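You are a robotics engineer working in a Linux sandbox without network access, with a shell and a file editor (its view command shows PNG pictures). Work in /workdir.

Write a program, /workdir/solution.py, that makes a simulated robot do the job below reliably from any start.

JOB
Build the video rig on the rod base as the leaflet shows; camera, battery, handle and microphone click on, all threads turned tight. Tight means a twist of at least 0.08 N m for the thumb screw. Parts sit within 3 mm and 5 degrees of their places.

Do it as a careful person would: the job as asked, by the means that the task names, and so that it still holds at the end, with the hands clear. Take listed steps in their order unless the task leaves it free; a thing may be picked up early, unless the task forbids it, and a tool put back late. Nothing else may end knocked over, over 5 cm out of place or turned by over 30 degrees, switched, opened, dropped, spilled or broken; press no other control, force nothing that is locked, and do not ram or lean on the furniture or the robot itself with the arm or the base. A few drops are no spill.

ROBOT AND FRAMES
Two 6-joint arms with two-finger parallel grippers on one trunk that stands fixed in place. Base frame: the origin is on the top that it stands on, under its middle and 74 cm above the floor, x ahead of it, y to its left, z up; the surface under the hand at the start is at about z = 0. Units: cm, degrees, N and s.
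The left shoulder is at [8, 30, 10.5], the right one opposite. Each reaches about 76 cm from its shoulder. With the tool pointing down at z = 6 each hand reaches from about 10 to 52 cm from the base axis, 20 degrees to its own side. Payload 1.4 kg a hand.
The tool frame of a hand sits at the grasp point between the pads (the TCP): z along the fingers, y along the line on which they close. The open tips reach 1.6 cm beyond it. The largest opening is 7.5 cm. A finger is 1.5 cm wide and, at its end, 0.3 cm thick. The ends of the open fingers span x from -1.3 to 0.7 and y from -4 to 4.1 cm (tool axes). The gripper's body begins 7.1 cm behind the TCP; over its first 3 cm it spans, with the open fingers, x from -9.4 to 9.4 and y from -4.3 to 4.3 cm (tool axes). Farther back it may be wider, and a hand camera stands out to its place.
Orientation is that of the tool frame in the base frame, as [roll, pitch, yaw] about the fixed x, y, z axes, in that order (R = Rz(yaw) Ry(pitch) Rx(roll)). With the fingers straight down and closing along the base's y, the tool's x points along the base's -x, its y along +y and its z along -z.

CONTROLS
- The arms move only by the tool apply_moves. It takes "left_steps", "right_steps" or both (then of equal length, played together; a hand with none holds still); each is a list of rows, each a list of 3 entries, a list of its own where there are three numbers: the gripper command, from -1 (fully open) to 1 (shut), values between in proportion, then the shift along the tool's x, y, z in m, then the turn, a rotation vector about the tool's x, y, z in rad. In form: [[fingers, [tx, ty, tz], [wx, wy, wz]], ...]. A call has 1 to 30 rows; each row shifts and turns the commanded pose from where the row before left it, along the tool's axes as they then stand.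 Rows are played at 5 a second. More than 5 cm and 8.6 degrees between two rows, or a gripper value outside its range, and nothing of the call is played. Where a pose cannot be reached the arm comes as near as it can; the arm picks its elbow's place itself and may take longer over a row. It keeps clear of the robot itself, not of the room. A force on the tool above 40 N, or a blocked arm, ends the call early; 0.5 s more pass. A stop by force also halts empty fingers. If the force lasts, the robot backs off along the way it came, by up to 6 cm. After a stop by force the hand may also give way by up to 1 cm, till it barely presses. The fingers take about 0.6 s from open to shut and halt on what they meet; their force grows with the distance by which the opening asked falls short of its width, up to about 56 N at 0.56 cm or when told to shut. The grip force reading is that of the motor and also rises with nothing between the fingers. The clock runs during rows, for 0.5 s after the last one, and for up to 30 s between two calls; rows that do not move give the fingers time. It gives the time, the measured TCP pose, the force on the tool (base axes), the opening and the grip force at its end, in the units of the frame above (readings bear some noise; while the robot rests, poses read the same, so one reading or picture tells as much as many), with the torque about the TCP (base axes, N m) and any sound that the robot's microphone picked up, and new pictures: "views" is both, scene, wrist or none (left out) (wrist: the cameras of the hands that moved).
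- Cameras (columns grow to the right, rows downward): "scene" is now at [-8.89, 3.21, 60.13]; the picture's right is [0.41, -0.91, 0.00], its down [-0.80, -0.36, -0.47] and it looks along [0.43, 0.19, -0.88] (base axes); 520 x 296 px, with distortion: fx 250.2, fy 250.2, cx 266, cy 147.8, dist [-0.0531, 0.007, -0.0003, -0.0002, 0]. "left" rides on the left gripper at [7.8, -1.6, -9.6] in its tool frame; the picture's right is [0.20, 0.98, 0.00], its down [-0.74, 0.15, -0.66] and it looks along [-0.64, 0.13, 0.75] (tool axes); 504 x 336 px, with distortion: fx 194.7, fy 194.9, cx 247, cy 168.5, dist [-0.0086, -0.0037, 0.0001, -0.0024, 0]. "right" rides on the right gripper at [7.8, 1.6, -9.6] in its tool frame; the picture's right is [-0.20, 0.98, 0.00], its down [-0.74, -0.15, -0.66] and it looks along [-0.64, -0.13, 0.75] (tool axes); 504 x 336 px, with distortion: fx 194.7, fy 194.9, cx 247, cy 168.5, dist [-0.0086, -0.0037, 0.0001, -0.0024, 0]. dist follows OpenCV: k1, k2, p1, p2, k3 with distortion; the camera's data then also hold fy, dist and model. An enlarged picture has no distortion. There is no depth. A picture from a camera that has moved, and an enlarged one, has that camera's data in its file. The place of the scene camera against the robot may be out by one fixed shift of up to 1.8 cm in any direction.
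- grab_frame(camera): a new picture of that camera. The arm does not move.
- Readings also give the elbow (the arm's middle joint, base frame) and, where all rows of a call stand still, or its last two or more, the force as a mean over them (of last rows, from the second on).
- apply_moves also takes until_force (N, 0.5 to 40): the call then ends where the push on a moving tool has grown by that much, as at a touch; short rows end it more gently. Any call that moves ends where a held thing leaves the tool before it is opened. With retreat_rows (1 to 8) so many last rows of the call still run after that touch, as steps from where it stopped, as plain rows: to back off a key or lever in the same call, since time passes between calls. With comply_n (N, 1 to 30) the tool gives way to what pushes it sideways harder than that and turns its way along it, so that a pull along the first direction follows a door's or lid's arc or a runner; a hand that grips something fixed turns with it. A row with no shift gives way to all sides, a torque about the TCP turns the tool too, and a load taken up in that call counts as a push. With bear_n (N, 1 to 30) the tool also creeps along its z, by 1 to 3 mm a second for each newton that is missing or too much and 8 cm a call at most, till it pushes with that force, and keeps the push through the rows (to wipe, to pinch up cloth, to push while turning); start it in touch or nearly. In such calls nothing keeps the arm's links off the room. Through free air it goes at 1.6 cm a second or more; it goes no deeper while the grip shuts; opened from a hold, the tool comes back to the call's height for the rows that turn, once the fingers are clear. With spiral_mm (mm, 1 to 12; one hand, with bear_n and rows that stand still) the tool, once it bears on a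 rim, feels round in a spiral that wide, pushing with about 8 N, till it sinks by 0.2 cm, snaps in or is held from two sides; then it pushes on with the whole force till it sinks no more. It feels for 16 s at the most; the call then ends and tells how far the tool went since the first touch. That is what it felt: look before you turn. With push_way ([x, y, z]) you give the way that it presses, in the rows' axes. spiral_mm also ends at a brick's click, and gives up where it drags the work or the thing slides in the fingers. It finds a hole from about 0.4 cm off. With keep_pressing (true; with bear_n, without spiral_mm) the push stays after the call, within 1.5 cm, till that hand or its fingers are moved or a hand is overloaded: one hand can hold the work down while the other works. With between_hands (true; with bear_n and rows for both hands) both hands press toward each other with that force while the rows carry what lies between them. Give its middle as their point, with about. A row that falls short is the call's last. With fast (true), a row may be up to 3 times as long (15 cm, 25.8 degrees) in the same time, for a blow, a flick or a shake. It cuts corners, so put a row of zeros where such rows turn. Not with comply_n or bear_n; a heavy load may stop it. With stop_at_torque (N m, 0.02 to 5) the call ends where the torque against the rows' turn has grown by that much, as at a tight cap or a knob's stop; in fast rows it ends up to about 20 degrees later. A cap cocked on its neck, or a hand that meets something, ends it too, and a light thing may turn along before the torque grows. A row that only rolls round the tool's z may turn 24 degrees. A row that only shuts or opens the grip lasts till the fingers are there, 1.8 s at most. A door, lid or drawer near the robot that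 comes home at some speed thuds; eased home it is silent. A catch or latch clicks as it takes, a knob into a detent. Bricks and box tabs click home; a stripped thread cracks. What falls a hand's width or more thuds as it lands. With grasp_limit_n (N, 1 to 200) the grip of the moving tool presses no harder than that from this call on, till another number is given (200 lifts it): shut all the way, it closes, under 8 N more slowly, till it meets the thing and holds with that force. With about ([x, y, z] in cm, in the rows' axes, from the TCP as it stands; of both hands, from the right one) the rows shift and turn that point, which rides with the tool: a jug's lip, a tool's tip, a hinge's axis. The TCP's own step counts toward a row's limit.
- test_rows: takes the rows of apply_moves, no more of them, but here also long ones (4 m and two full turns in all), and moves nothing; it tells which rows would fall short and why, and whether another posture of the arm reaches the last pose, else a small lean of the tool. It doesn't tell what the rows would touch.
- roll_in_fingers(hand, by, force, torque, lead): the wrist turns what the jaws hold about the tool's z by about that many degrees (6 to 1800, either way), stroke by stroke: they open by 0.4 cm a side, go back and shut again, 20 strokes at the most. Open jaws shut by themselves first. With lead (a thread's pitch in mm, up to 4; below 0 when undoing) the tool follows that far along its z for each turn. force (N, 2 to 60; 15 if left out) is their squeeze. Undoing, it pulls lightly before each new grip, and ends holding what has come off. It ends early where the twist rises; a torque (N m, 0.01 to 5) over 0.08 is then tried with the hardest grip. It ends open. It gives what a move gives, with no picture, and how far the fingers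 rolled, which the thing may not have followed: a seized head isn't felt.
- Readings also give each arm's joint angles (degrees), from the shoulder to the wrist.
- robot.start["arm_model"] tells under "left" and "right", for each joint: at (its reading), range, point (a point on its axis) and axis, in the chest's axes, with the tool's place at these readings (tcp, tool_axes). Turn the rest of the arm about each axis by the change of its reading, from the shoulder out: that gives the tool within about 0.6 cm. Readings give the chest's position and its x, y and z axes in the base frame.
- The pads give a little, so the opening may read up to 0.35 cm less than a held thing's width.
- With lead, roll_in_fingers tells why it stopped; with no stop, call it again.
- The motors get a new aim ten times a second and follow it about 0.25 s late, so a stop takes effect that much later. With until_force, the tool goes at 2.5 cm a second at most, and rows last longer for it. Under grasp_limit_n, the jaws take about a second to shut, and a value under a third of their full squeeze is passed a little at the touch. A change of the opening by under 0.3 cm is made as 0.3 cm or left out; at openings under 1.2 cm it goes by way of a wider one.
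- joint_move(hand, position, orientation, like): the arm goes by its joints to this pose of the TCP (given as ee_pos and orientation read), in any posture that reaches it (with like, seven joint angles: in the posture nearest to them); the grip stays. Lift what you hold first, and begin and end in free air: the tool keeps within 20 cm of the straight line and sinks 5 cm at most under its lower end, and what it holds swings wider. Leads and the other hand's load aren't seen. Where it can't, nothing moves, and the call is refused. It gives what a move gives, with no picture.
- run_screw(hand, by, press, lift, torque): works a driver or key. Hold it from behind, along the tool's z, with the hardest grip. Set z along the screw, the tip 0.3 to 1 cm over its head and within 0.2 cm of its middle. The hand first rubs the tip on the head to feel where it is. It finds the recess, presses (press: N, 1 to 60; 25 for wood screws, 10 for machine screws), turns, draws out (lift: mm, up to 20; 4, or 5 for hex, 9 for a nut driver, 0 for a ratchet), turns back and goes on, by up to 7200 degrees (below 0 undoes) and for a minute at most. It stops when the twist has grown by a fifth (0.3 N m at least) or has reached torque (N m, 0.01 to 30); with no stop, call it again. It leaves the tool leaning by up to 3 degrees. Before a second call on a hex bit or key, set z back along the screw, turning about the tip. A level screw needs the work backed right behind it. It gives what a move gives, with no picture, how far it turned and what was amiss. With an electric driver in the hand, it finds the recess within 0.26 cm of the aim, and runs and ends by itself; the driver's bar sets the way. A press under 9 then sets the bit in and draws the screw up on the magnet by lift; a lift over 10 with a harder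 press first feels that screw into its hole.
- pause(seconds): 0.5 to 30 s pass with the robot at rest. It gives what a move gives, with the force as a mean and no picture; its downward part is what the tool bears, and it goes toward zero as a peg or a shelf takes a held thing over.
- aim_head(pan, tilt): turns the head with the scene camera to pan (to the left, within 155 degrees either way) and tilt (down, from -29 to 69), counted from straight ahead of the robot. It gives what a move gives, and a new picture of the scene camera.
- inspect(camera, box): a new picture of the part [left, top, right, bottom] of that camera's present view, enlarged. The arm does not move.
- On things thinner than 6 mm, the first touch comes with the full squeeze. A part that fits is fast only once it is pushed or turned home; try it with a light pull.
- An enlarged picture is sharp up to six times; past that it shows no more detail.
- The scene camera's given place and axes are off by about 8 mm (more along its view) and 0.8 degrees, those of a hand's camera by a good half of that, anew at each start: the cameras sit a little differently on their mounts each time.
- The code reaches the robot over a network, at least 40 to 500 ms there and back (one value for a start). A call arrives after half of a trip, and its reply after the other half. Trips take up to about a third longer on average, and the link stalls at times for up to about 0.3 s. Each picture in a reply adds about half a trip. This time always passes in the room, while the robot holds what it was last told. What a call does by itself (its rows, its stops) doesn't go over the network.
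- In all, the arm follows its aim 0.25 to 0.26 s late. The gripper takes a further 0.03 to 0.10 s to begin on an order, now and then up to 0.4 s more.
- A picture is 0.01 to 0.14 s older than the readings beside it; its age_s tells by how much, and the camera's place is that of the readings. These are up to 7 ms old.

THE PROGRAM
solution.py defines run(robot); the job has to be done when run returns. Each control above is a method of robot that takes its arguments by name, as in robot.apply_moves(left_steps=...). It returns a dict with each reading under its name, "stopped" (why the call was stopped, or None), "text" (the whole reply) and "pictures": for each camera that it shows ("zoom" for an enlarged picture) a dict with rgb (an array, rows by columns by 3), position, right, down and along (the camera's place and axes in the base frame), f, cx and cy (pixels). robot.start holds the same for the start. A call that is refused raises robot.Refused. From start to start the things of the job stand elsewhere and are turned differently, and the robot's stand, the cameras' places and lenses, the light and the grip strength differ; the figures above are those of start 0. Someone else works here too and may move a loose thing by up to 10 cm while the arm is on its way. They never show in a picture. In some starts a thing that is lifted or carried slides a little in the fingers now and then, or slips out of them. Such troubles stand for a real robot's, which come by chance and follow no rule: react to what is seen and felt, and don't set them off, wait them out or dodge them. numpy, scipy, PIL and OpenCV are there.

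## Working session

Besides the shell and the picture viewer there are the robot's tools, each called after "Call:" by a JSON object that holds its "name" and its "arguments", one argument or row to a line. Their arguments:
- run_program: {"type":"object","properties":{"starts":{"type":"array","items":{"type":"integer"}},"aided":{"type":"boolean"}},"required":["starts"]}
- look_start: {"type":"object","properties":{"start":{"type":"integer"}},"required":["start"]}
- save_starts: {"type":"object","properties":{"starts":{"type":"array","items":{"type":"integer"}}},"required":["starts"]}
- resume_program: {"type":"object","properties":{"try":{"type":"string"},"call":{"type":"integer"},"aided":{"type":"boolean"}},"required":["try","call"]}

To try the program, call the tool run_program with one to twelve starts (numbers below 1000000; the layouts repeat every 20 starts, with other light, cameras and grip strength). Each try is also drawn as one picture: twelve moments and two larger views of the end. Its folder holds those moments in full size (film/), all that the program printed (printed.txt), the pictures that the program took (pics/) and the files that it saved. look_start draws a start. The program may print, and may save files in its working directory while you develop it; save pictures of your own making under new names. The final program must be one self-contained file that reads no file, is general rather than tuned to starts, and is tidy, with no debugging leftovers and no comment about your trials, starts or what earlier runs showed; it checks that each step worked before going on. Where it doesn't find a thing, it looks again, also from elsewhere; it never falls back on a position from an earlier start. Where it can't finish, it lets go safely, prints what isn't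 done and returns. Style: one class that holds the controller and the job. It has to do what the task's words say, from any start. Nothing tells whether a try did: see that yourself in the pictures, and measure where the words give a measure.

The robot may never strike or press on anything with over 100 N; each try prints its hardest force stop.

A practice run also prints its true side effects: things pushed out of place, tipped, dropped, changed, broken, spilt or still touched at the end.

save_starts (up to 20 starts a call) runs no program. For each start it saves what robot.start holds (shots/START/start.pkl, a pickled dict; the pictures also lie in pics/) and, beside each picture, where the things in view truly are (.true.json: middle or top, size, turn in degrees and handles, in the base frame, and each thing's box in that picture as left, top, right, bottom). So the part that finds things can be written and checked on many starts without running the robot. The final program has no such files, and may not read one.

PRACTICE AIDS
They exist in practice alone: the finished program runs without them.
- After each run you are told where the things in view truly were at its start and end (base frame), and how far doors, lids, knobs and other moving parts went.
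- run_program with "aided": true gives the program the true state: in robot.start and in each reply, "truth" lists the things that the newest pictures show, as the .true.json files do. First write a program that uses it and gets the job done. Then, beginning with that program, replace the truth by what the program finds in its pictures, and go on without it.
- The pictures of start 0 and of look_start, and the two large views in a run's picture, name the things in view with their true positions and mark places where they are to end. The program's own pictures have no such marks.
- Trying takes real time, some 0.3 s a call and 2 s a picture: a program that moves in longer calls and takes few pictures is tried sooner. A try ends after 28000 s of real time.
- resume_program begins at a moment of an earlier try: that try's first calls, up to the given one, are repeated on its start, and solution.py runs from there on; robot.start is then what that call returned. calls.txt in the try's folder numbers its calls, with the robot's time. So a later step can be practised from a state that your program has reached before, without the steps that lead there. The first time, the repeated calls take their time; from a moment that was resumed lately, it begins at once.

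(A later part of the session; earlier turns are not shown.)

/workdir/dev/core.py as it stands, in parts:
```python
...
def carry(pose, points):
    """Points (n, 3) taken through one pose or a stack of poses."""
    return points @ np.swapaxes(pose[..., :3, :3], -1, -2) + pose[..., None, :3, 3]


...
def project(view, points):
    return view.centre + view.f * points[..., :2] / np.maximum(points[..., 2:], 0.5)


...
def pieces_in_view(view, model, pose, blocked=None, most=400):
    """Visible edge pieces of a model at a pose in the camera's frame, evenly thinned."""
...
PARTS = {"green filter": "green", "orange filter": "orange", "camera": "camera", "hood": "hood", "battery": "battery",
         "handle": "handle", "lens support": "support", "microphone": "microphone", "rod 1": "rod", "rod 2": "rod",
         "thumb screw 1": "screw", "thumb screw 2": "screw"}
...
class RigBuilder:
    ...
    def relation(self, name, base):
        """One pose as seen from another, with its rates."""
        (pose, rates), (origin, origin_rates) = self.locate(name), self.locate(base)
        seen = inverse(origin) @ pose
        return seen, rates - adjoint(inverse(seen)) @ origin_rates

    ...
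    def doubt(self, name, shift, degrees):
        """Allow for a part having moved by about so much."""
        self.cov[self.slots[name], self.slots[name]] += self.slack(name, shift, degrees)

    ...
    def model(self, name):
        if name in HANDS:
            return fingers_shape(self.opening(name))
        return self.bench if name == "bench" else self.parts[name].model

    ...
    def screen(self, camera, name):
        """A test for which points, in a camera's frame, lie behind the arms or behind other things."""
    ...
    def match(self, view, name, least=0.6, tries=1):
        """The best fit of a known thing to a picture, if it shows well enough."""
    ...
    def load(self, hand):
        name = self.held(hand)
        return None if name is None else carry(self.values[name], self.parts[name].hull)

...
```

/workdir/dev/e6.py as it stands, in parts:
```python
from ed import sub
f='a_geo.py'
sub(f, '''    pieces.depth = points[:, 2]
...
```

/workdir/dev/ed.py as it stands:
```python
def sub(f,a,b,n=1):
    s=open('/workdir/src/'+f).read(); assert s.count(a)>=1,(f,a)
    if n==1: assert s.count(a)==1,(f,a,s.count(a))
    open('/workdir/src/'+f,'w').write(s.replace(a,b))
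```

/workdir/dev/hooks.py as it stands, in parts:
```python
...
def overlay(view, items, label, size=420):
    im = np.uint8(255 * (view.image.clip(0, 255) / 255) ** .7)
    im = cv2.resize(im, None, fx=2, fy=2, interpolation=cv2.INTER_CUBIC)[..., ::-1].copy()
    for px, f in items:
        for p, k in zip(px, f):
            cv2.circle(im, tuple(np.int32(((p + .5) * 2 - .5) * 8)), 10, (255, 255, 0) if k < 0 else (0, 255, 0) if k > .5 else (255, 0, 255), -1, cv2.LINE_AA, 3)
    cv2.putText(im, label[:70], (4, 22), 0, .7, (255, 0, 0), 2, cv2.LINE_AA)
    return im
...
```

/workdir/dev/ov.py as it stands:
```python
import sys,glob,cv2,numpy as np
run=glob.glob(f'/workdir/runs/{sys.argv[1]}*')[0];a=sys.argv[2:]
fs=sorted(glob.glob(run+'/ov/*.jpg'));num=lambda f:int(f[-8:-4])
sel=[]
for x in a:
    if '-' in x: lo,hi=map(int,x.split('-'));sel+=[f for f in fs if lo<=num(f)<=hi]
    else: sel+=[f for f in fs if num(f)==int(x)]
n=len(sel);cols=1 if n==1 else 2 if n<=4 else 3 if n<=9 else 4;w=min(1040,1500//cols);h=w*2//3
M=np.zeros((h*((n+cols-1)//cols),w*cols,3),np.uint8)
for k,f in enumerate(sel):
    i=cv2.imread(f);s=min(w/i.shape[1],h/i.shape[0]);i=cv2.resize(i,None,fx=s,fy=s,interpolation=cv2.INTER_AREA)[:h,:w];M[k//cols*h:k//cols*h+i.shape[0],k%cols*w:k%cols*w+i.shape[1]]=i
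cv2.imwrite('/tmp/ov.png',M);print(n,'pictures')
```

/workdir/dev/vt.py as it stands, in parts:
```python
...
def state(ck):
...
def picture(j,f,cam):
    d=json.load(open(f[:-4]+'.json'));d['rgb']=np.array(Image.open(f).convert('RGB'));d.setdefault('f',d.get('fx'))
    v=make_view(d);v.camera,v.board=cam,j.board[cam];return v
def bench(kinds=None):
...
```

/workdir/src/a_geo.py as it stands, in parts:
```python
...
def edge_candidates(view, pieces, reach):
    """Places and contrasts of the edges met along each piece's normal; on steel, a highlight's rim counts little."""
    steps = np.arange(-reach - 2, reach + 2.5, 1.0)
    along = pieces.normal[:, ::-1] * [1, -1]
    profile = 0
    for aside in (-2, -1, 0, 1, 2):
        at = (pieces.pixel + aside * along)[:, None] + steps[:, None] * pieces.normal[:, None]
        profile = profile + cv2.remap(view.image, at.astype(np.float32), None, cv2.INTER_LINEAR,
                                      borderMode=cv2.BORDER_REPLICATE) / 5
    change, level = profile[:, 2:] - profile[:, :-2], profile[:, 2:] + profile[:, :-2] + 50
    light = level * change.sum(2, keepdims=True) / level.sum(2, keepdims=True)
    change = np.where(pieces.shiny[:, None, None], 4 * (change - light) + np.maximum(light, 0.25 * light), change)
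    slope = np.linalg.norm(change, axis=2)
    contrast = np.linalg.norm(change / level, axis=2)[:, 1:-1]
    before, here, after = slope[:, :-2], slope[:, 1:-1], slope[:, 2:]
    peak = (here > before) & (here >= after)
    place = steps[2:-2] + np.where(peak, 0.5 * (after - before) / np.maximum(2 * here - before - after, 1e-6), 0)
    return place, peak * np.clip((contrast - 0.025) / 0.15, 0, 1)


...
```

```bash
cd /workdir; cat src/h_job.py; cat dev/hooks.py dev/x5.py
```

```text
    # ------------------------------------------------------------ the job

    def prepare(self):
        """Clear the view, find everything and learn the arms' errors."""
        for hand in HANDS:
            now = self.joints(hand)
            self.glide(hand, [now, raised(now), raised(parked(hand)), parked(hand)])
        self.find_bench()
        self.search(self.tiles(), self.missing())
        self.headroom = 7.0 * bool(self.missing())
        for hand in HANDS:
            self.calibrate(hand)
        self.margin, self.headroom = 1.5, 0.0
        self.free_base()
        self.look_around()

    def look_around(self):
        """Look from above with the hands' cameras for the parts that are still missing."""
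        spots = np.array([(14, 2), (14, 26), (14, -22), (-3, -22), (-3, 28), (8, 44), (8, -36), (-12, 2), (2, 12), (2, -10)])
        for name in set(self.missing()) & set(self.last_seen):
            spots = spots[np.argsort(np.linalg.norm(spots - self.last_seen[name][:2], axis=1))]
        for x, y in spots + self.rng.uniform(-2, 2, spots.shape):
            hand = "left" if y > self.values["stand"][1, 3] else "right"
            if not self.missing() or any(map(self.held, HANDS)):
                break
            self.park(other_hand(hand))
            self.headroom = 10.0
            try:
                seen = self.peer(hand, np.array([x, y, 1.0]), 30, [])
            finally:
                self.headroom = 0.0
            if seen:
                view = self.take(hand)
                self.observe_bench([view])
                self.search([view], self.missing())

    def survey(self):
        """Check that the loose parts still lie where they were, and find those that do not."""
        self.park(*HANDS)
        views = self.tiles()
        self.observe_bench(views, [(0.4, 3), (3, 12)])
        for name in self.loose():
            if self.shows("scene", name) > 0.5 and not any(self.match(view, name, 0.8) for view in views):
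                self.doubt(name, 0.1, 1.0)
                if not self.regard(name, "scene", least=0.75):
                    self.forget(name)
        self.search(views, self.missing())
        if self.last_seen:
            self.look_around()
            self.last_seen = {}

    def bring(self, name, goals, moves=None):
        """Take a part to one of its goals, planning anew after each grasp."""
        for count in range(12):
            moves = moves if moves and not count else self.plan(name, goals)
            if not moves:
                raise RuntimeError(f"no way to move the {name}")
            self.doing = name, moves[0]
            if self.parents[name] != moves[0].hand:
                self.pick(name, moves[0])
            elif moves[0].to is None:
                self.doing = name, moves[1]
                self.hand_over(name, moves[1])
            elif self.put(name, moves[0]) and moves[0].to.final:
                return
        raise RuntimeError(f"the {name} took too many grasps")

    def set_aside(self, name):
        self.bring(name, self.free_places(name, final=True))

    def goal(self, step):
        kind, carrier, at, way = STEPS[step]
        return make_place(frame(at), unit(way), np.linalg.norm(way), self.pose(carrier), final=True, carrier=carrier,
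                          step=step, steepness=-0.999 if kind == "screw" else 0.5)

    def fetch(self, step):
        """Bring the handiest part for a step to its place, after clearing what is in its way."""
        def spares():
            return [name for name in self.parts if PARTS.get(name) == STEPS[step][0] and name not in self.entered]
        for name in filter(None, map(self.held, HANDS)):
            if name not in spares() or self.in_the_way(name, self.goal(step)):
                self.set_aside(name)
        if not spares():
            self.park(*HANDS)
            self.look_around()
        for attempt in range(7):
            names = [name for name in spares() if self.parents[name] in HANDS] or spares()
            if not names:
                raise RuntimeError(f"the {step} was not found")
            goal = self.goal(step)
            plans = {name: self.plan(name, [goal]) for name in names}
            name = min(names, key=lambda name: plans[name][0].total if plans[name] else np.inf)
            blockers = self.in_the_way(name, goal)
            if plans[name] and not blockers:
                return self.bring(name, [goal], plans[name])
            if self.parents[name] in HANDS:
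                self.set_aside(name)
            elif attempt == 0 and not blockers:
                self.verify(name)
            else:
                near = self.neighbours(name, goal)
                blockers = blockers or [other for other in near if self.plan(name, [goal], [other])][:1]
                other = next((other for other in blockers + near if self.plan(other, self.free_places(other, final=True))), None)
                if other is None:
                    break
                self.set_aside(other)
        raise RuntimeError(f"no way to bring the {step} to its place")

    def verify(self, name):
        """Make sure where a part lies, or give it up as lost."""
        self.doubt(name, 0.2, 3)
        if not self.confirm(name):
            self.forget(name)
        elif name not in self.entered:
            self.ground(name)
        elif self.gap(name, self.entered[name].to) > self.entered[name].to.depth + 0.2:
            del self.entered[name]

    def error(self, name):
        """How far a part is from its place, as a share of what is allowed."""
        axis, pose, goal = self.parts[name].axis, self.pose(name), self.short_of(self.entered[name].to, 0)
        angle = apart(pose, goal)[1] if axis is None else np.degrees(np.linalg.norm((pose - goal)[:3, axis]))
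        return max(np.linalg.norm(self.middle(name) - self.middle(name, goal)) / 0.3, angle / 5)

    def adjust(self, name):
        """Take hold of a part that is in its opening again, till it sits where it should."""
        move, allowance = self.entered[name], 0.0
        for _ in range(4):
            if self.parents[name] not in HANDS:
                if self.error(name) < 0.7 and (PARTS[name] != "screw" or name in self.tight):
                    return
                self.doing = name, move
                self.seize(name, move)
            self.finish(name, move.to, allowance)
            self.leave(name, move)
            allowance = np.clip(allowance - 0.7 * self.gap(name, move.to), -0.5, 0.5)
        if self.error(name) > 1:
            raise RuntimeError(f"the {name} does not sit in its place")

    def click_on(self, name):
        """Press a part that stands on its seat till it has snapped in."""
        move, tried = self.entered[name], []
        if self.parents[name] in HANDS:
            self.finish(name, move.to)
            self.leave(name, move)
        while not self.clicked(name):
            if len(tried) == 3 and self.gap(name, move.to) < 0.08 and self.error(name) < 0.7:
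                self.snaps = list(PRESS_POINTS).index(name) + 1
            elif len(tried) == 3 or self.error(name) > 2:
                del self.entered[name]
                raise RuntimeError(f"the {name} did not click on")
            else:
                self.click(name, tried)

    def fit(self, step):
        """Do one step of the leaflet, or what is left of it."""
        def begun():
            return next((name for name, move in self.entered.items() if move.to.step == step), None)
        if begun() is None:
            self.survey()
            self.fetch(step)
        name = begun()
        if name in PRESS_POINTS:
            self.click_on(name)
        else:
            self.adjust(name)
        self.placed[step], self.doing = name, (None, None)

    def blame(self, name, move):
        """Make the grasp that was in use, and those like it, dearer for later plans."""
        distance, angle = apart(self.parts[name].spins[:, None] @ move.grasp, self.parts[name].grasps)
        self.mishaps[name] = self.mishaps.get(name, 0) + 1.2 * np.any((distance < 1.5) & (angle < 17), 0)
        if self.parents[name] == other_hand(move.hand):
            self.fumbles.append(name)

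    def check_hold(self, hand, move):
        """Grip again; a part that is gone may have dropped into its place, or else is lost."""
        name = self.held(hand)
        self.set_fingers(hand, 0, grasp_limit_n=200)
        if self.opening(hand) > EMPTY:
            self.doubt(name, 0.3, 5)
            self.review(name, hand)
        elif move.to and move.to.step and apart(self.pose(name), self.short_of(move.to, 0))[0] < move.to.depth + 2:
            self.entered[name] = move
            self.release(name, move.to)
        else:
            self.forget(name)

    def recover(self, start_over):
        """After a mishap, stop pushing, get clear, and see where the part in question is."""
        name, move = self.doing
        if name in self.parts:
            self.blame(name, move)
        for hand in filter(self.held, HANDS):
            self.check_hold(hand, move)
        self.relax(*HANDS)
        for hand in filter(self.idle, HANDS):
            self.set_fingers(hand, min(self.opening(hand) + 1.0, WIDEST))
            with contextlib.suppress(RuntimeError):
                self.withdraw(hand)
        if name in self.parts and self.parents[name] not in HANDS:
            self.verify(name)
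        elif name in self.parts and start_over and (name not in self.entered or move.to.depth > 2):
            if self.entered.pop(name, None):
                self.shake(move.hand, self.line(move.hand, shifted(self.pose(move.hand), move.to.way), 0.4), 1.4, 5)
            self.set_aside(name)

    def persist(self, action, *arguments):
        """Try something a few times, recovering in between; tells whether it worked."""
        for attempt in range(9):
            try:
                if attempt:
                    self.recover(attempt % 2 == 0)
                action(*arguments)
                return True
            except (RuntimeError, self.robot.Refused) as trouble:
                print(f"Trouble: {trouble}.")
        return False

    def look_over(self):
        """See the parts that are only slid on once more, and take up the steps of those that have shifted again."""
        self.park(*HANDS)
        for name in ("hood", "green filter", "orange filter"):
            if name in self.parts:
                self.verify(name)
            if name not in self.entered or self.error(name) > 0.8:
                self.placed.pop(name, None)

    def stand_down(self):
        """Set down what the hands hold and take them clear."""
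        for name in filter(None, map(self.held, HANDS)):
            if name in self.entered:
                self.leave(name, self.entered[name])
            else:
                self.set_aside(name)
        self.park(*HANDS)

    def steps_left(self):
        return [step for step in STEPS if step not in self.placed]

    def build(self):
        going = self.persist(self.prepare)
        for last in (False, False, True):
            going = going and self.steps_left() and all(self.persist(self.fit, step) for step in self.steps_left())
            if going and not last:
                self.persist(self.look_over)
        self.persist(self.stand_down)
        print("Not done: " + ", ".join(self.steps_left()) + "." if self.steps_left() else "The rig is built.")


def run(robot):
    RigBuilder(robot).build()
import pickle, os, time, sys, glob
np.set_printoptions(suppress=True, linewidth=170, precision=2)
class Tap:
    def __init__(s, robot):
        s.last = robot.start; s.r, s.n, s.log, s.start, s.Refused, s.truth, s.pics = robot, 0, [], robot.start, robot.Refused, {}, 0
        s.keep(robot.start)
    def keep(s, r):
        for t in r.get('truth') or []:
            if 'centre' in t: s.truth.setdefault(t['name'], []).append(t)
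    def __getattr__(s, name):
        def call(**k):
            r = getattr(s.r, name)(**k); s.n += 1; s.pics += len(r.get('pictures') or {})
            s.log.append((s.n, name, k, {a: b for a, b in r.items() if a not in ('pictures',)}))
            s.keep(r); s.last = r
            return r
        return call
def overlay(view, items, label, size=420):
    im = np.uint8(255 * (view.image.clip(0, 255) / 255) ** .7)
    im = cv2.resize(im, None, fx=2, fy=2, interpolation=cv2.INTER_CUBIC)[..., ::-1].copy()
    for px, f in items:
        for p, k in zip(px, f):
            cv2.circle(im, tuple(np.int32(((p + .5) * 2 - .5) * 8)), 10, (255, 255, 0) if k < 0 else (0, 255, 0) if k > .5 else (255, 0, 255), -1, cv2.LINE_AA, 3)
    cv2.putText(im, label[:70], (4, 22), 0, .7, (255, 0, 0), 2, cv2.LINE_AA)
    return im
class Dev(RigBuilder):
    verbose = 1
    def __init__(s, robot, resume=None):
        tap = Tap(robot); os.makedirs('ov', exist_ok=True); os.makedirs('ck', exist_ok=True)
        s.out = open('log.txt', 'w', buffering=1); s.t0 = time.time()
        if resume:
            d = pickle.load(open(resume, 'rb')); tap.n = d.pop('n'); s.__dict__.update(d); s.robot = tap
            s.lenses = {k: dict(v, rgb=np.zeros(v['rgb'], np.uint8)) if isinstance(v['rgb'], tuple) else v for k, v in s.lenses.items()}
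            s.kinds = kinds_of_parts(); s.parts = {n: s.kinds[PARTS[n]] for n in s.parts if n != 'base'}
            s.stand, s.keep_out = stand_shape(), keep_out_shape(); s.free_base(); s.troubles = 0
            s.building_room = shape([box(both(7), (-12, 27), (0, 20), "white")], 5)
        else: RigBuilder.__init__(s, tap)
    def log(s, *a): print(f"[{s.robot.n} {s.reply['t']:.0f}s {time.time()-s.t0:.0f}r]", *a, file=s.out)
    def checkpoint(s, tag):
        d = {k: v for k, v in s.__dict__.items() if k not in ('robot', 'kinds', 'bench', 'stand', 'keep_out', 'furniture', 'building_room', 'out', 't0', 'quiet', 'trial')}
        d['parts'] = list(s.parts); d['n'] = s.robot.n
        d['lenses'] = {k: dict(v, rgb=np.shape(v['rgb'])) for k, v in s.lenses.items()}; d['reply'] = dict(s.reply, pictures={})
        pickle.dump(d, open(f'ck/{s.robot.n}.pkl', 'wb'))
        if tag: s.log('CHECKPOINT', tag)
    def put(s, name, move):
        s.move, s.name = move, name; s.log('PUT', name, move.hand, move.to.step, to_twist(move.to.pose)); return RigBuilder.put(s, name, move)
    def pick(s, name, move):
        s.move, s.name = move, name; s.log('PICK', name, move.hand, 'w', move.width, 'grasp', move.grasp[:3, 3], move.grasp[:3, 2]); return RigBuilder.pick(s, name, move)
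    def truth(s, word):
        return [(t['centre'], t['yaw'], t['tilt']) for t in s.robot.last.get('truth') or [] if word in t['name']]
    def finish_log(s):
        s.checkpoint('end')
        pickle.dump(s.robot.log, open('calls.pkl', 'wb')); s.log('END pics', s.robot.pics)
    def take(s, *a, **k):
        v = RigBuilder.take(s, *a, **k); v.n = s.robot.n; v.items = []; v.label = f'{v.n} {v.camera}'
        if v.camera in HANDS:
            d = np.linalg.norm(v.given[:3, 3] - (s.tool_reading(v.camera) @ frame((7.8, -1.6 * SIDE[v.camera], -9.6)))[:3, 3])
            if d > .2: s.log(f'  STILL MOVING {d:.2f}')
        return v
    trial = None
    def observe(s, view, name, *a, **k):
        if s.trial is not None:
            fit = RigBuilder.observe(s, view, name, *a, **k); s.trial.append((s.values, view, fit)); return fit
        before = s.relation(name, view.camera + ' camera')[0]
        fit = RigBuilder.observe(s, view, name, *a, **k); s.report(view, name, fit, before); return fit
    def follow(s, views, name, slips, *a, **k):
        before = [s.relation(name, v.camera + ' camera')[0] for v in views]; s.trial = []
        try: seen = RigBuilder.follow(s, views, name, slips, *a, **k)
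        finally: trial, s.trial = s.trial, None
        for v, b in zip(views, before):
            s.report(v, name, next((f for vals, w, f in trial if vals is s.values and w is v), None), b, ' SLIP' * (trial[0][0] is not s.values))
        return seen
    def report(s, view, name, fit, before, note=''):
        after = s.relation(name, view.camera + ' camera')[0]; m = s.model(name)
        d = np.linalg.norm(carry(after, m.middle[None]) - carry(before, m.middle[None]))
        if not hasattr(view, 'items'): view.items = []; view.n = s.robot.n; view.label = ''
        if fit:
            s.log(f'  see {view.camera}:{name} share {fit.share:.2f} n {fit.count} surprise {fit.surprise:.1f} moved {d:.2f}cm {apart(before, after)[1]:.1f}deg' + (f' colour {fit.colour:.2f}' if name in s.parts else '') + note)
            view.items.append((project(view, carry(after, fit.pieces.at)), fit.found))
        else:
            pc = pieces_in_view(view, m, after, s.screen(view.camera, name))
            s.log(f'  see {view.camera}:{name} FAILED n {len(pc.at)}' + note); view.items.append((pc.pixel, np.full(len(pc.at), -1)))
        view.label += f' {name}' + ('' if fit else '!')
        if name not in ('bench',) or 'base' not in s.parts: cv2.imwrite(f'ov/{view.n:04d}.jpg', overlay(view, view.items, view.label))
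    def identify(s, view, name, near, reach):
        ok = RigBuilder.identify(s, view, name, near, reach)
        s.log('identify', name, np.array(near), ok, to_twist(s.pose(name)) if ok else '')
        if not ok: cv2.imwrite(f'ov/{view.n:04d}.jpg', overlay(view, [], f'{view.n} no {name}'))
        return ok
    def set_fingers(s, *a, **k):
        if s.margin < 2: s.checkpoint('')
        s.quiet = True
        try: RigBuilder.set_fingers(s, *a, **k)
        finally: s.quiet = False
    quiet = False
    def push(s, hand, posture, forces):
        RigBuilder.push(s, hand, posture, forces); s.log('  push', forces[-1], s.reply[hand + '_contact_force'], s.pose(hand)[:3, 3], np.degrees(s.lag(hand)))
    def play(s, orders, **o):
        if s.margin < 2 and not s.quiet: s.checkpoint('')
        try: return RigBuilder.play(s, orders, **o)
        finally:
            r = s.reply; extra = s.extra()
            for hand, (rows, aim) in orders.items():
                if s.verbose > 1 or o or extra or not np.any([row[1] for row in rows]): s.log('  play', hand, len(rows), {k: np.round(v, 2).tolist() for k, v in o.items()}, 'lag', np.degrees(s.lag(hand)), 'F', r[hand + '_contact_force'], 'w', r[hand + '_grip_width'], extra)
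    def assume_lag(s, hand, lags):
        d = np.degrees(lags - s.lag(hand)); RigBuilder.assume_lag(s, hand, lags)
        if np.abs(d).max() > 1: s.log('  resync', hand, s.held(hand), d)
    def leave(s, name, move):
        try: RigBuilder.leave(s, name, move)
        finally: s.log('LEFT', name, to_twist(s.pose(name)), 'off', np.array(apart(s.pose(name), s.short_of(move.to, 0))), s.truth(name.rstrip(' 12').split()[-1 if 'filter' not in name else 0]))
    def fit(s, step):
        s.checkpoint('STEP ' + step); RigBuilder.fit(s, step); name = s.placed[step]
        s.log('DONE', step, name, f'error {s.error(name):.2f}', s.truth(name.rstrip(' 12').split()[-1 if 'filter' not in name else 0]))
    def persist(s, action, *arguments):
        def wrapped(*a):
            try: action(*a)
            except (RuntimeError, s.robot.Refused) as e:
                import traceback; s.log('TROUBLE', e, [f.name for f in traceback.extract_tb(e.__traceback__)][1:]); s.checkpoint('trouble'); s.troubles = getattr(s, 'troubles', 0) + 1
                if s.troubles > s.patience: raise SystemError('patience')
                raise
        return RigBuilder.persist(s, wrapped, *arguments)
    patience = 99
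    def recover(s, over):
        s.log('RECOVER', over)
        try: RigBuilder.recover(s, over)
        except (RuntimeError, s.robot.Refused) as e: s.log('TROUBLE IN RECOVER', e); raise
    def forget(s, name): s.log('FORGET', name); RigBuilder.forget(s, name)
    def extra(s): return [l for l in s.reply['text'].split('\n') if not l.startswith(('t:', 'left_', 'right_', 'chest', 'head', 'left joints', 'right joints', 'stops so far'))]
    def advance(s, name, place, gap, *a, **k):
        g = RigBuilder.advance(s, name, place, gap, *a, **k); h = s.parents[name]; t = s.short_of(place, g) @ inverse(s.values[name]); e = s.pose(h) @ inverse(t)
        s.log(f'  advance to {gap:.2f} got {g:.2f} lag', np.degrees(s.lag(h)), 'F', s.reply[h + '_contact_force'], 'side', (s.pose(h) - t)[:3, 3], np.degrees(to_twist(e)[3:])); return g
    def verify(s, name):
        RigBuilder.verify(s, name); s.log('VERIFY', name, name in s.parts, to_twist(s.pose(name)), f'error {s.error(name):.2f}' if name in s.entered else '', s.truth(name.rstrip(' 12').split()[-1 if 'filter' not in name else 0]))
    def look_across(s, name, place):
        s.log('ACROSS', name); RigBuilder.look_across(s, name, place)
    def settle(s, hand, tool, tolerance, points=np.zeros((1, 3)), *a):
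        n = s.robot.n; RigBuilder.settle(s, hand, tool, tolerance, points, *a); e = carry(s.pose(hand), points) - carry(tool, points)
        s.log(f'  settle in {s.robot.n-n}', e.mean(0), f'{np.linalg.norm(e, axis=1).max():.2f}')
    def route(s, hand, goal):
        t = time.time(); p = RigBuilder.route(s, hand, goal); s.log(f'  route {hand} {len(p)} nodes {time.time()-t:.1f}s to', np.degrees(goal).round()); return p
    def plan(s, name, *a, **k):
        t = time.time(); p = RigBuilder.plan(s, name, *a, **k)
        s.log(f'PLAN {name} {time.time()-t:.1f}s', show_plan(s, name, p)); return p
def show_plan(j, name, p):
    if not p: return 'FAIL'
    lean = lambda T: int(np.degrees(np.arccos(-T[2, 2])))
    return f'{lean(j.pose(name) @ p[0].grasp)}>' + ' '.join(m.hand[0] + ('H' if m.to is None else ('' if m.to.final else 'S' if m.to.depth else 'T') + str(lean(m.to.pose @ m.turn @ m.grasp))) for m in p) + f':{p[0].total-REGRASP*len(p):.1f}'
def run(robot):
    import io, traceback
    j=Dev(robot);j.patience=14
    try:
        with contextlib.redirect_stdout(j.out): j.build()
    except BaseException: j.log('CRASH', traceback.format_exc()[-900:])
    finally: j.finish_log()
    print('left', j.steps_left()[:1], 'troubles', getattr(j, 'troubles', 0))
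```

```bash
cd /workdir/dev; cat vt.py; cat build.py; cat sm.sh; cat dt.sh; cat ed.py
```

```text
import pickle,json,sys,collections,time,core
from core import *
from PIL import Image
np.set_printoptions(suppress=True,linewidth=170,precision=2)
KINDS=kinds_of_parts();ST,KO=stand_shape(),keep_out_shape();BE=bench_shapes(holder_solids());BASE=SimpleNamespace(model=shape(base_solids()),axis=None,faintest=.3)
def state(ck):
    j=RigBuilder.__new__(RigBuilder);d=pickle.load(open(ck,'rb'));lag=d.pop('lag',None);j.__dict__.update(d)
    j.kinds=KINDS;j.parts={n:KINDS[PARTS[n]] for n in d['parts'] if n!='base'};j.parts['base']=BASE;j.stand,j.keep_out=ST,KO;j.bench,j.furniture=BE
    j.building_room=shape([box(both(7),(-12,27),(0,20),"white")],5)
    j.lenses={k:dict(v,rgb=np.zeros(v['rgb'],np.uint8)) for k,v in j.lenses.items()}
    if lag is not None:
        j.aims=dict(j.motors)
        for h in HANDS: j.assume_lag(h,lag[h])
    return j
def picture(j,f,cam):
    d=json.load(open(f[:-4]+'.json'));d['rgb']=np.array(Image.open(f).convert('RGB'));d.setdefault('f',d.get('fx'))
    v=make_view(d);v.camera,v.board=cam,j.board[cam];return v
def bench(kinds=None):
    res=collections.defaultdict(list)
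    for ck,f,cam,name,n in pickle.load(open('/workdir/dev/vset.pkl','rb')):
        if kinds and PARTS[name] not in kinds: continue
        j=state(ck)
        if name not in j.parts: continue
        v=picture(j,f,cam);j.doubt(name,.15,2.5);m=j.model(name);seen=j.relation(name,cam+' camera')[0]
        def off(fit): 
            return np.abs(np.sum((project(v,carry(seen,fit.pieces.at))-project(v,carry(fit.pose,fit.pieces.at)))*fit.pieces.normal,1)*fit.pieces.depth/v.f).mean()
        fit=j.match(v,name,.3,1)
        if fit is None: res[PARTS[name],cam=='scene'].append((np.nan,)*4);continue
        j.doubt(name,1.2,15);other=j.match(v,name,.3,2)
        gain=(other.support-fit.support-15-.05*abs(fit.support)) if other and off(other)>.05 else -99
        res[PARTS[name],cam=='scene'].append((fit.share,off(fit),fit.surprise,gain>0))
    for k,r in res.items():
        r=np.array(r,float);ok=~np.isnan(r[:,0]);print(f'{k[0][:7]:7s} {"sc" if k[1] else "ha"} n{len(r)} fail{(~ok).sum()} share {np.nanmean(r[:,0]):.2f} min {np.nanmin(r[:,0]):.2f} off {np.nanmean(r[:,1])*100:.1f} max {np.nanmax(r[:,1])*100:.1f} sur {np.nanmean(r[:,2]):.1f} slips {np.nansum(r[:,3]):.0f}')
def boosted(k):
    def edge_candidates(view, pieces, reach):
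        steps = np.arange(-reach - 2, reach + 2.5, 1.0)
        along = pieces.normal[:, ::-1] * [1, -1]
        profile = 0
        for aside in (-2, -1, 0, 1, 2):
            at = (pieces.pixel + aside * along)[:, None] + steps[:, None] * pieces.normal[:, None]
            profile = profile + cv2.remap(view.image, at.astype(np.float32), None, cv2.INTER_LINEAR, borderMode=cv2.BORDER_REPLICATE) / 5
        change = profile[:, 2:] - profile[:, :-2]
        level = profile[:, 2:] + profile[:, :-2] + 50
        tint = change - level * (change.sum(2) / level.sum(2))[..., None]
        change = change + (k - 1) * tint
        slope = np.linalg.norm(change, axis=2)
        contrast = np.linalg.norm(change / level, axis=2)[:, 1:-1]
        before, here, after = slope[:, :-2], slope[:, 1:-1], slope[:, 2:]
        peak = (here > before) & (here >= after)
        place = steps[2:-2] + np.where(peak, 0.5 * (after - before) / np.maximum(2 * here - before - after, 1e-6), 0)
        return place, peak * np.clip((contrast - 0.025) / 0.15, 0, 1)
    return edge_candidates
if __name__=='__main__':
    bench(sys.argv[1:])
import sys,glob
s=''.join(open(f).read() for f in sorted(glob.glob('/workdir/src/[a-z]_*.py')))
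open('/workdir/dev/core.py','w').write(s)
if sys.argv[1:]==['final']: open('/workdir/solution.py','w').write(s)
elif sys.argv[1:]: open('/workdir/solution.py','w').write(s+'\n\n'+open('/workdir/dev/hooks.py').read()+'\n'+open('/workdir/dev/'+sys.argv[1]).read())
#!/bin/bash
# usage: sm.sh RUN_startS [from] [to] : short story of a run
awk -v n=${2:-0} -v m=${3:-99999} '{split($1,a,"[");if(a[2]+0>=n&&a[2]+0<=m)print}' /workdir/runs/$1/log.txt | grep -E "TROUBLE|FORGET|DONE|PICK|PUT|identify.*True" | sed -E "s/ +/ /g; s/ [0-9]+s [0-9]+r\]/]/; s/'(fit|wrapped|fetch|bring)', //g; s/ grasp \[.*//; s/(PUT.*) \[.*/\1/; s/thumb screw/scr/g; s/(identify [a-z 12]+) \[.*True/\1/; s/the commanded pose is now the measured one//" | cut -c1-150
#!/bin/bash
# usage: dt.sh RUN_startS from to [width]: details
awk -v n=$2 -v m=$3 '{split($1,a,"[");if(a[2]+0>=n&&a[2]+0<=m)print}' /workdir/runs/$1/log.txt | grep -v -E "see [a-z]+:(bench|base) (share|FAILED)|route |CHECKPOINT" | sed -E 's/ +/ /g; s/ [0-9]+s [0-9]+r\]/]/; s/surprise/sur/; s/ off [0-9.]+px//; s/thumb screw/scr/g; s/\[ /[/g; s/ \]/]/g' | cut -c1-${4:-170}
def sub(f,a,b,n=1):
    s=open('/workdir/src/'+f).read(); assert s.count(a)>=1,(f,a)
    if n==1: assert s.count(a)==1,(f,a,s.count(a))
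    open('/workdir/src/'+f,'w').write(s.replace(a,b))
```

```bash
cd /workdir/dev; python3 build.py; cat > t33.py <<'E'
import vt,core,sys
from vt import *
def make(boost,hw):
    def edge_candidates(view, pieces, reach):
        steps = np.arange(-reach - 2, reach + 2.5, 1.0)
        along = pieces.normal[:, ::-1] * [1, -1]
        profile = 0
        for aside in (-2, -1, 0, 1, 2):
            at = (pieces.pixel + aside * along)[:, None] + steps[:, None] * pieces.normal[:, None]
            profile = profile + cv2.remap(view.image, at.astype(np.float32), None, cv2.INTER_LINEAR, borderMode=cv2.BORDER_REPLICATE) / 5
        change, level = profile[:, 2:] - profile[:, :-2], profile[:, 2:] + profile[:, :-2] + 50
        light = level * change.sum(2, keepdims=True) / level.sum(2, keepdims=True)
        change = np.where(pieces.shiny[:, None, None], boost * (change - light) + np.maximum(light, hw * light), change)
        slope = np.linalg.norm(change, axis=2)
        contrast = np.linalg.norm(change / level, axis=2)[:, 1:-1]
        before, here, after = slope[:, :-2], slope[:, 1:-1], slope[:, 2:]
        peak = (here > before) & (here >= after)
        place = steps[2:-2] + np.where(peak, 0.5 * (after - before) / np.maximum(2 * here - before - after, 1e-6), 0)
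        return place, peak * np.clip((contrast - 0.025) / 0.15, 0, 1)
    return edge_candidates
if __name__=='__main__':
  for b,h in ((4,.25),(2.5,.5),(3,.6),(2.5,1),(4,.6)):
    core.edge_candidates=make(b,h);print(b,h);bench(['rod'])
E
time python3 t33.py; cat t32.py
```

```text
4 0.25
rod     ha n30 fail1 share 0.81 min 0.67 off 3.5 max 34.9 sur 1.6 slips 0
rod     sc n30 fail0 share 0.89 min 0.70 off 1.8 max 8.0 sur 1.0 slips 0
2.5 0.5
rod     ha n30 fail0 share 0.80 min 0.59 off 2.5 max 34.6 sur 1.2 slips 0
rod     sc n30 fail0 share 0.92 min 0.75 off 1.4 max 10.1 sur 0.9 slips 0
3 0.6
rod     ha n30 fail0 share 0.83 min 0.64 off 2.3 max 35.2 sur 1.1 slips 0
rod     sc n30 fail0 share 0.93 min 0.76 off 1.4 max 9.7 sur 0.9 slips 0
2.5 1
rod     ha n30 fail1 share 0.85 min 0.70 off 1.2 max 4.5 sur 1.0 slips 0
rod     sc n30 fail0 share 0.94 min 0.76 off 1.4 max 9.4 sur 0.9 slips 0
4 0.6
rod     ha n30 fail0 share 0.84 min 0.68 off 2.6 max 36.4 sur 1.4 slips 0
rod     sc n30 fail0 share 0.94 min 0.77 off 1.4 max 8.9 sur 0.9 slips 0
from replay import *
for n,m,name in ((68,69,'rod 2'),(337,338,'rod 2')):
    j,r,g=load('046_start5',n);j.last_seen={}
    skip(j,r);j.aims['left']=j.motors['left']
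    if n==337: skip(j,r) if r.by[r.n+1][1]=='apply_moves' else None
    while r.by[r.n+1][1]=='apply_moves': skip(j,r)
    j.doubt(name,.15,2.5);j.review(name,'left','base');print(g['to_twist'](j.pose(name)))
real	2m37.806s
user	1m31.015s
sys	0m7.256s
```

```bash
cd /workdir/dev; cat > t34.py <<'E'
from t33 import *
import core
exec(open('hooks.py').read().split('class Dev')[0])
core.edge_candidates=make(3,.6)
ims=[]
for ck,f,cam,name,n in pickle.load(open('/workdir/dev/vset.pkl','rb')):
    if PARTS[name]!='rod' or cam=='scene': continue
    j=state(ck)
    if name not in j.parts: continue
    v=picture(j,f,cam);j.doubt(name,.15,2.5);seen=j.relation(name,cam+' camera')[0]
    fit=j.match(v,name,.3,1)
    if fit is None: print('fail',f);continue
    off=np.abs(np.sum((project(v,carry(seen,fit.pieces.at))-project(v,carry(fit.pose,fit.pieces.at)))*fit.pieces.normal,1)*fit.pieces.depth/v.f).mean()
    if off>.08:
        print(ck,f,off,fit.share,j.parents[name])
        pc=pieces_in_view(v,j.model(name),seen,j.screen(cam,name))
        ims.append(overlay(v,[(project(v,carry(fit.pose,fit.pieces.at)),fit.found),(pc.pixel,np.full(len(pc.at),-1))],f[-30:]))
if ims: cv2.imwrite('/tmp/o.png',np.vstack(ims))
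E
python3 t34.py
```

```text
/workdir/runs/045_start1/ck/77.pkl /workdir/runs/045_start1/pics/102_zoom.png 0.35241499951513244 0.9007130098890488 left
```

View /tmp/o.png

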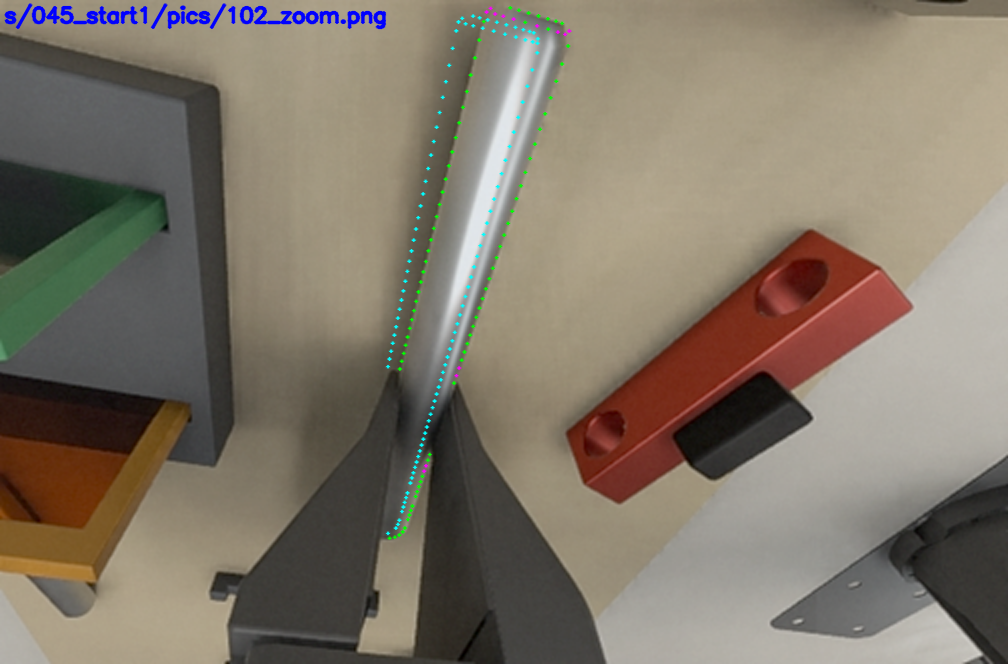

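```bash
cd /workdir/dev; python3 - <<'E'
from ed import sub
sub('a_geo.py',"4 * (change - light) + np.maximum(light, 0.25 * light)","4 * (change - light) + np.maximum(light, 0.45 * light)")
E
python3 build.py; python3 t32.py 2>&1 | tail -22; python3 vt.py rod screw
```

```text
[70 266s 5r]   see left:bench share 0.95 n 172 surprise 1.7 moved 0.09cm 0.2deg
[70 266s 5r]   see left:base FAILED n 0
[72 266s 6r]   see left:bench share 0.97 n 163 surprise 0.3 moved 0.00cm 0.1deg
[72 266s 6r]   see scene:bench share 1.04 n 109 surprise 0.9 moved 0.01cm 0.0deg
[72 266s 6r]   see left:base FAILED n 19
[72 266s 6r]   see scene:base share 1.03 n 180 surprise 0.1 moved 0.01cm 0.0deg colour 0.87
[72 266s 9r]   see left:rod 2 share 0.89 n 95 surprise 1.2 moved 0.05cm 1.1deg colour 0.73
[72 266s 9r]   see scene:rod 2 share 0.91 n 116 surprise 12.2 moved 0.05cm 1.2deg colour 0.59
[ 2.84 17.49  2.98 -0.01  0.   -0.  ]
[340 855s 6r]   see left:bench share 0.93 n 181 surprise 0.4 moved 0.01cm 0.1deg
[340 855s 7r]   see left:base share 0.88 n 119 surprise 1.2 moved 0.03cm 0.1deg colour 0.80
[342 855s 7r]   see left:bench share 0.97 n 178 surprise 0.3 moved 0.01cm 0.0deg
[342 855s 7r]   see scene:bench share 0.99 n 139 surprise 0.6 moved 0.00cm 0.0deg
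[342 855s 7r]   see left:base share 0.87 n 143 surprise 0.5 moved 0.02cm 0.1deg colour 0.79
[342 855s 7r]   see scene:base share 1.02 n 192 surprise 0.3 moved 0.02cm 0.1deg colour 0.85
[342 855s 8r]   see left:rod 2 share 0.64 n 75 surprise 0.8 moved 0.02cm 0.9deg colour 0.74
[342 855s 8r]   see scene:rod 2 share 0.99 n 43 surprise 2.6 moved 0.02cm 0.9deg colour 0.54
[ 3.03 11.07  2.99  0.01 -0.    0.  ]
rod     ha n30 fail0 share 0.83 min 0.61 off 2.8 max 35.6 sur 1.6 slips 0
rod     sc n30 fail0 share 0.93 min 0.77 off 1.4 max 7.1 sur 0.9 slips 0
screw   ha n12 fail0 share 0.98 min 0.89 off 0.4 max 1.5 sur 0.2 slips 0
screw   sc n12 fail5 share 0.99 min 0.95 off 0.9 max 1.7 sur 0.4 slips 0
```

```bash
cd /workdir/dev; ./sm.sh 046_start3 | head -80; cat /workdir/runs/046_start3/printed.txt | tail -30; ls /workdir/runs/046_start3
```

```text
[10] identify green filter [12.83 15.22 1.04 0. 0.02 0. ]
[11] identify orange filter [13.05 20.88 1.13 0.01 0.01 0. ]
[12] identify camera [-12.44 -20.68 3.64 -2.1 -0.25 -2.1 ]
[13] identify hood [-7.25 43.35 0.89 -0.01 0.01 -0.21]
[14] identify battery [ 15.17 -26.82 2.91 -1.55 -0.38 0.36]
[15] identify handle [ 16.31 -35.19 2.12 -1.48 1.04 1.45]
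[16] identify lens support [ 1.91 16.63 0.82 0.01 0. -1.39]
[17] identify microphone [10.59 -9.24 1.83 1.35 -0.87 1.72]
[18] identify rod 1 [-8.21 28.64 1.61 0. 0.02 -2.94]
[19] identify rod 2 [17.16 35.5 1.52 0. 0. 1.65]
[20] identify scr 1 [16.38 27.43 1.75 -0.54 1.49 0.44]
[21] identify scr 2 [21.12 2.48 1.27 -0.17 1.84 0.1 ]
[55] PICK lens support left w 1.8
[71] PUT lens support left None
[88] PICK rod 1 left w 1.5
[101] PUT rod 1 left far rod
[130] DONE far rod rod 1 error 0.19 [([33.0, 2.5, 3.0], 90.0, 1), ([47.3, 27.5, 1.5], 5.0, 0), ([30.0, -8.0, 2.8], -90.0, 0)]
[136] PICK rod 2 left w 1.5
[150] PUT rod 2 left near rod
[174] DONE near rod rod 2 error 0.25 [([33.0, 2.5, 3.0], 90.0, 1), ([27.0, 2.5, 3.0], -89.0, 16), ([30.0, -8.0, 2.8], -90.0, 0)]
[178] PICK scr 1 left w 0.46
[198] PICK scr 1 right w 1.9
[202] TROUBLE the scr 1 is not where it was ['hand_over', 'pick', 'pick', 'seize']
[216] PICK scr 1 right w 1.9
[220] TROUBLE the scr 1 is not where it was ['hand_over', 'pick', 'pick', 'seize']
[227] PUT scr 1 left None
[251] PICK scr 2 right w 1.9
[266] PUT scr 2 right None
[282] PICK scr 2 right w 0.46
[299] PICK scr 2 left w 1.9
[315] PUT scr 2 left far scr
[388] DONE far scr scr 2 error 0.21 [([28.8, -23.1, 1.8], 23.0, 90), ([33.0, -0.6, 5.2], -129.0, 0)]
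[394] PICK scr 1 right w 0.46
[412] PICK scr 1 left w 1.9
[429] PUT scr 1 left near scr
[503] DONE near scr scr 1 error 0.16 [([27.0, -0.6, 5.2], -140.0, 0), ([33.0, -0.6, 5.2], -129.0, 0)]
[507] PICK lens support left w 1.8
[522] PUT lens support left lens support
[547] DONE lens support lens support error 0.18 [([30.0, 3.4, 3.6], 90.0, 1)]
[553] PICK camera right w 4.8
[570] PICK camera left w 5.6
[588] PUT camera left camera
[629] DONE camera camera error 0.13 [([30.0, -3.3, 8.1], -90.0, 0)]
[633] PICK hood left w 6.34
[645] PUT hood left hood
[701] DONE hood hood error 0.39 [([30.1, 8.9, 6.8], -91.0, 1)]
[705] PICK green filter left w 0.6
[719] PUT green filter left green filter
[772] DONE green filter green filter error 0.38 [([30.1, 6.6, 9.3], -92.0, 1)]
[776] PICK orange filter left w 0.6
[790] PUT orange filter left orange filter
[815] DONE orange filter orange filter error 0.31 [([30.2, 8.5, 9.3], -92.0, 1)]
[819] PICK battery right w 5.2
[834] PUT battery right battery
[871] DONE battery battery error 0.26 [([30.0, -14.1, 8.0], -90.0, 0)]
[875] PICK handle right w 2.0
[892] PICK handle left w 2.38
[910] PUT handle left handle
[952] DONE handle handle error 0.57 [([30.0, -7.2, 14.4], -90.0, 0)]
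[956] PICK microphone right w 1.96
[975] PICK microphone left w 2.7
[991] PUT microphone left microphone
[1044] DONE microphone microphone error 4.11 [([30.0, -7.8, 19.1], -88.0, 0)]
left [] troubles 2
calls.pkl
calls.txt
ck
film
film.png
log.txt
ov
pics
printed.txt
solution.py
```

```bash
cd /workdir/dev; ./dt.sh 046_start3 190 221; ./dt.sh 046_start3 1010 1046 200; python3 ov.py 046_start3 196-202
```

```text
[190] play left 1 {'grasp_limit_n': 200} lag [0.07 0. 0.01 -0.05 0.06 0.] F [0.4, 0.6, 0.3] w 0.32 []
[193] see left:scr 1 share 0.81 n 23 sur 4.7 moved 0.29cm 24.6deg colour 0.81
[194] see scene:scr 1 FAILED n 7
[194] PLAN scr 1 0.8s 15>lH r0:1.5
[197] see left:scr 1 share 0.84 n 25 sur 11.8 moved 5.66cm 4.1deg colour 0.80
[198] see scene:scr 1 FAILED n 85
[198] PICK scr 1 right w 1.9 grasp [0. 0. 1.85] [0. 0. -1.]
[199] play right 1 {} lag [-0.09 -0.06 -0.13 0.21 -0.1 0.02] F [-0.4, 0.0, 0.5] w 3.04 []
[200] resync right None [0.23 0.45 -1.03 -0.04 0.17 -0.08]
[202] see right:scr 1 FAILED n 72
[202] TROUBLE the scr 1 is not where it was ['fit', 'fit', 'fetch', 'bring', 'hand_over', 'pick', 'pick', 'seize']
[202] RECOVER False
[203] play left 1 {'grasp_limit_n': 200} lag [-0.2 -0.25 0.15 -0.16 -0.17 0.14] F [0.6, -0.7, -0.2] w 0.32 []
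[205] see left:scr 1 share 0.83 n 22 sur 0.2 moved 0.20cm 1.4deg colour 0.83
[206] see scene:scr 1 FAILED n 88
[208] play right 1 {} lag [0.07 -0.5 0.78 -0.77 0.02 0.62] F [0.5, -0.8, 0.5] w 4.04 []
[210] resync right None [0.56 -0.63 1.57 -0.84 0.04 0.42]
[211] resync right None [-0.28 0.84 -1.71 0.77 -0.18 0.02]
[213] PLAN scr 1 0.5s 104>lH r0:4.6
[215] see left:scr 1 share 0.83 n 23 sur 3.8 moved 0.85cm 1.8deg colour 0.74
[216] see scene:scr 1 FAILED n 86
[216] PICK scr 1 right w 1.9 grasp [0. 0. 1.85] [0. 0. -1.]
[217] play right 1 {} lag [-0.1 0.23 0.32 -0.22 0.24 -0.17] F [0.0, -0.8, 0.6] w 3.04 []
[220] see right:scr 1 FAILED n 70
[220] TROUBLE the scr 1 is not where it was ['fit', 'fit', 'fetch', 'bring', 'hand_over', 'pick', 'pick', 'seize']
[220] RECOVER True
[221] play left 1 {'grasp_limit_n': 200} lag [0.25 0.24 -0.13 0.28 0.2 0.15] F [-1.1, 0.3, -0.8] w 0.32 []
[1013] settle in 4 [0.03 -0.03 0.2] 0.21
[1014] advance to -0.05 got 0.37 lag [-0. 0.26 0.24 0.07 0.19 0.] F [0.0, 0.6, -0.3] side [0.05 0.02 -0.04] [-0.54 -0.2 0.2]
[1015] advance to -0.30 got 0.26 lag [-0.19 0.5 0.34 -0.16 0.07 0.12] F [-2.1, 4.3, 0.1] side [0.2 0.14 -0.04] [-0.73 -0.13 0.4]
[1017] play left 1 {'grasp_limit_n': 3} lag [0.01 0.1 0.03 -0.28 -0.2 0.16] F [-2.4, 0.5, -1.5] w 2.6 []
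[1018] play left 1 {} lag [-0.1 0.12 0.01 0.4 -0.28 0.01] F [-0.4, -0.1, 0.7] w 3.72 []
[1019] resync left None [0.07 -0.13 0.12 -1.18 0.25 0.4]
[1021] see left:handle share 0.92 n 153 sur 4.4 moved 0.03cm 0.4deg colour 0.81
[1021] see left:microphone share 0.84 n 145 sur 0.4 moved 0.04cm 1.5deg colour 0.72
[1022] see scene:handle share 0.99 n 135 sur 2.1 moved 0.03cm 0.3deg colour 0.89
[1022] see scene:microphone share 0.94 n 187 sur 1.1 moved 0.03cm 0.3deg colour 0.91
[1022] LEFT microphone [-0.08 0.87 17.66 -0. 0.01 0.02] off [0.2 1.37] [([30.0, -7.8, 19.2], -89.0, 0)]
[1027] resync right None [0.11 0.42 -0.82 1. -0.07 -0.1]
[1028] resync right None [0.65 -0.23 1.17 -1.01 0.73 0.47]
[1029] play right 1 {'grasp_limit_n': 200} lag [0.31 -0.33 0.27 -0.08 -0.17 0.06] F [-0.5, -0.1, 0.1] w 1.0 []
[1031] see right:handle share 0.99 n 86 sur 2.6 moved 0.07cm 0.3deg colour 0.76
[1031] see right:microphone share 0.99 n 170 sur 1.6 moved 0.03cm 0.6deg colour 0.87
[1032] see scene:handle share 0.96 n 192 sur 0.4 moved 0.02cm 0.1deg colour 0.92
[1032] see scene:microphone share 0.96 n 202 sur 0.5 moved 0.01cm 0.1deg colour 0.92
[1035] settle in 3 [0.04 -0.07 -0.02] 0.08
[1037] push 9.0 [-0.6, -0.3, 9.7] [0.07 -0.59 22.27] [0.11 2.01 2.18 4.36 3.99 0.19]
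[1038] push 14.0 [0.1, 0.5, 13.7] [-0. -0.72 22.14] [0.19 3.13 3.36 6.57 6.31 0.19]
[1039] play right 6 {} lag [0.01 4. 4.37 9.05 8.61 0.29] F [-0.1, 0.4, 17.5] w 1.04 ['heard: snap']
[1039] push 19.0 [-0.1, 0.4, 17.5] [-0.12 -0.64 21.82] [0.01 4. 4.37 9.05 8.61 0.29]
[1040] push 0.0 [0.9, 0.1, 1.4] [-0.11 -0.28 22.42] [-0.08 0.04 -0.14 0.02 0.18 0.13]
[1043] see right:handle share 1.00 n 74 sur 1.3 moved 0.04cm 0.2deg colour 0.78
[1043] see right:microphone share 0.99 n 170 sur 0.9 moved 0.10cm 0.8deg colour 0.89
[1044] see scene:handle share 0.95 n 191 sur 1.0 moved 0.01cm 0.2deg colour 0.91
[1044] see scene:microphone share 0.95 n 222 sur 2.0 moved 0.23cm 21.0deg colour 0.91
[1044] DONE microphone microphone error 4.11 [([30.0, -7.8, 19.1], -88.0, 0)]
3 pictures
```

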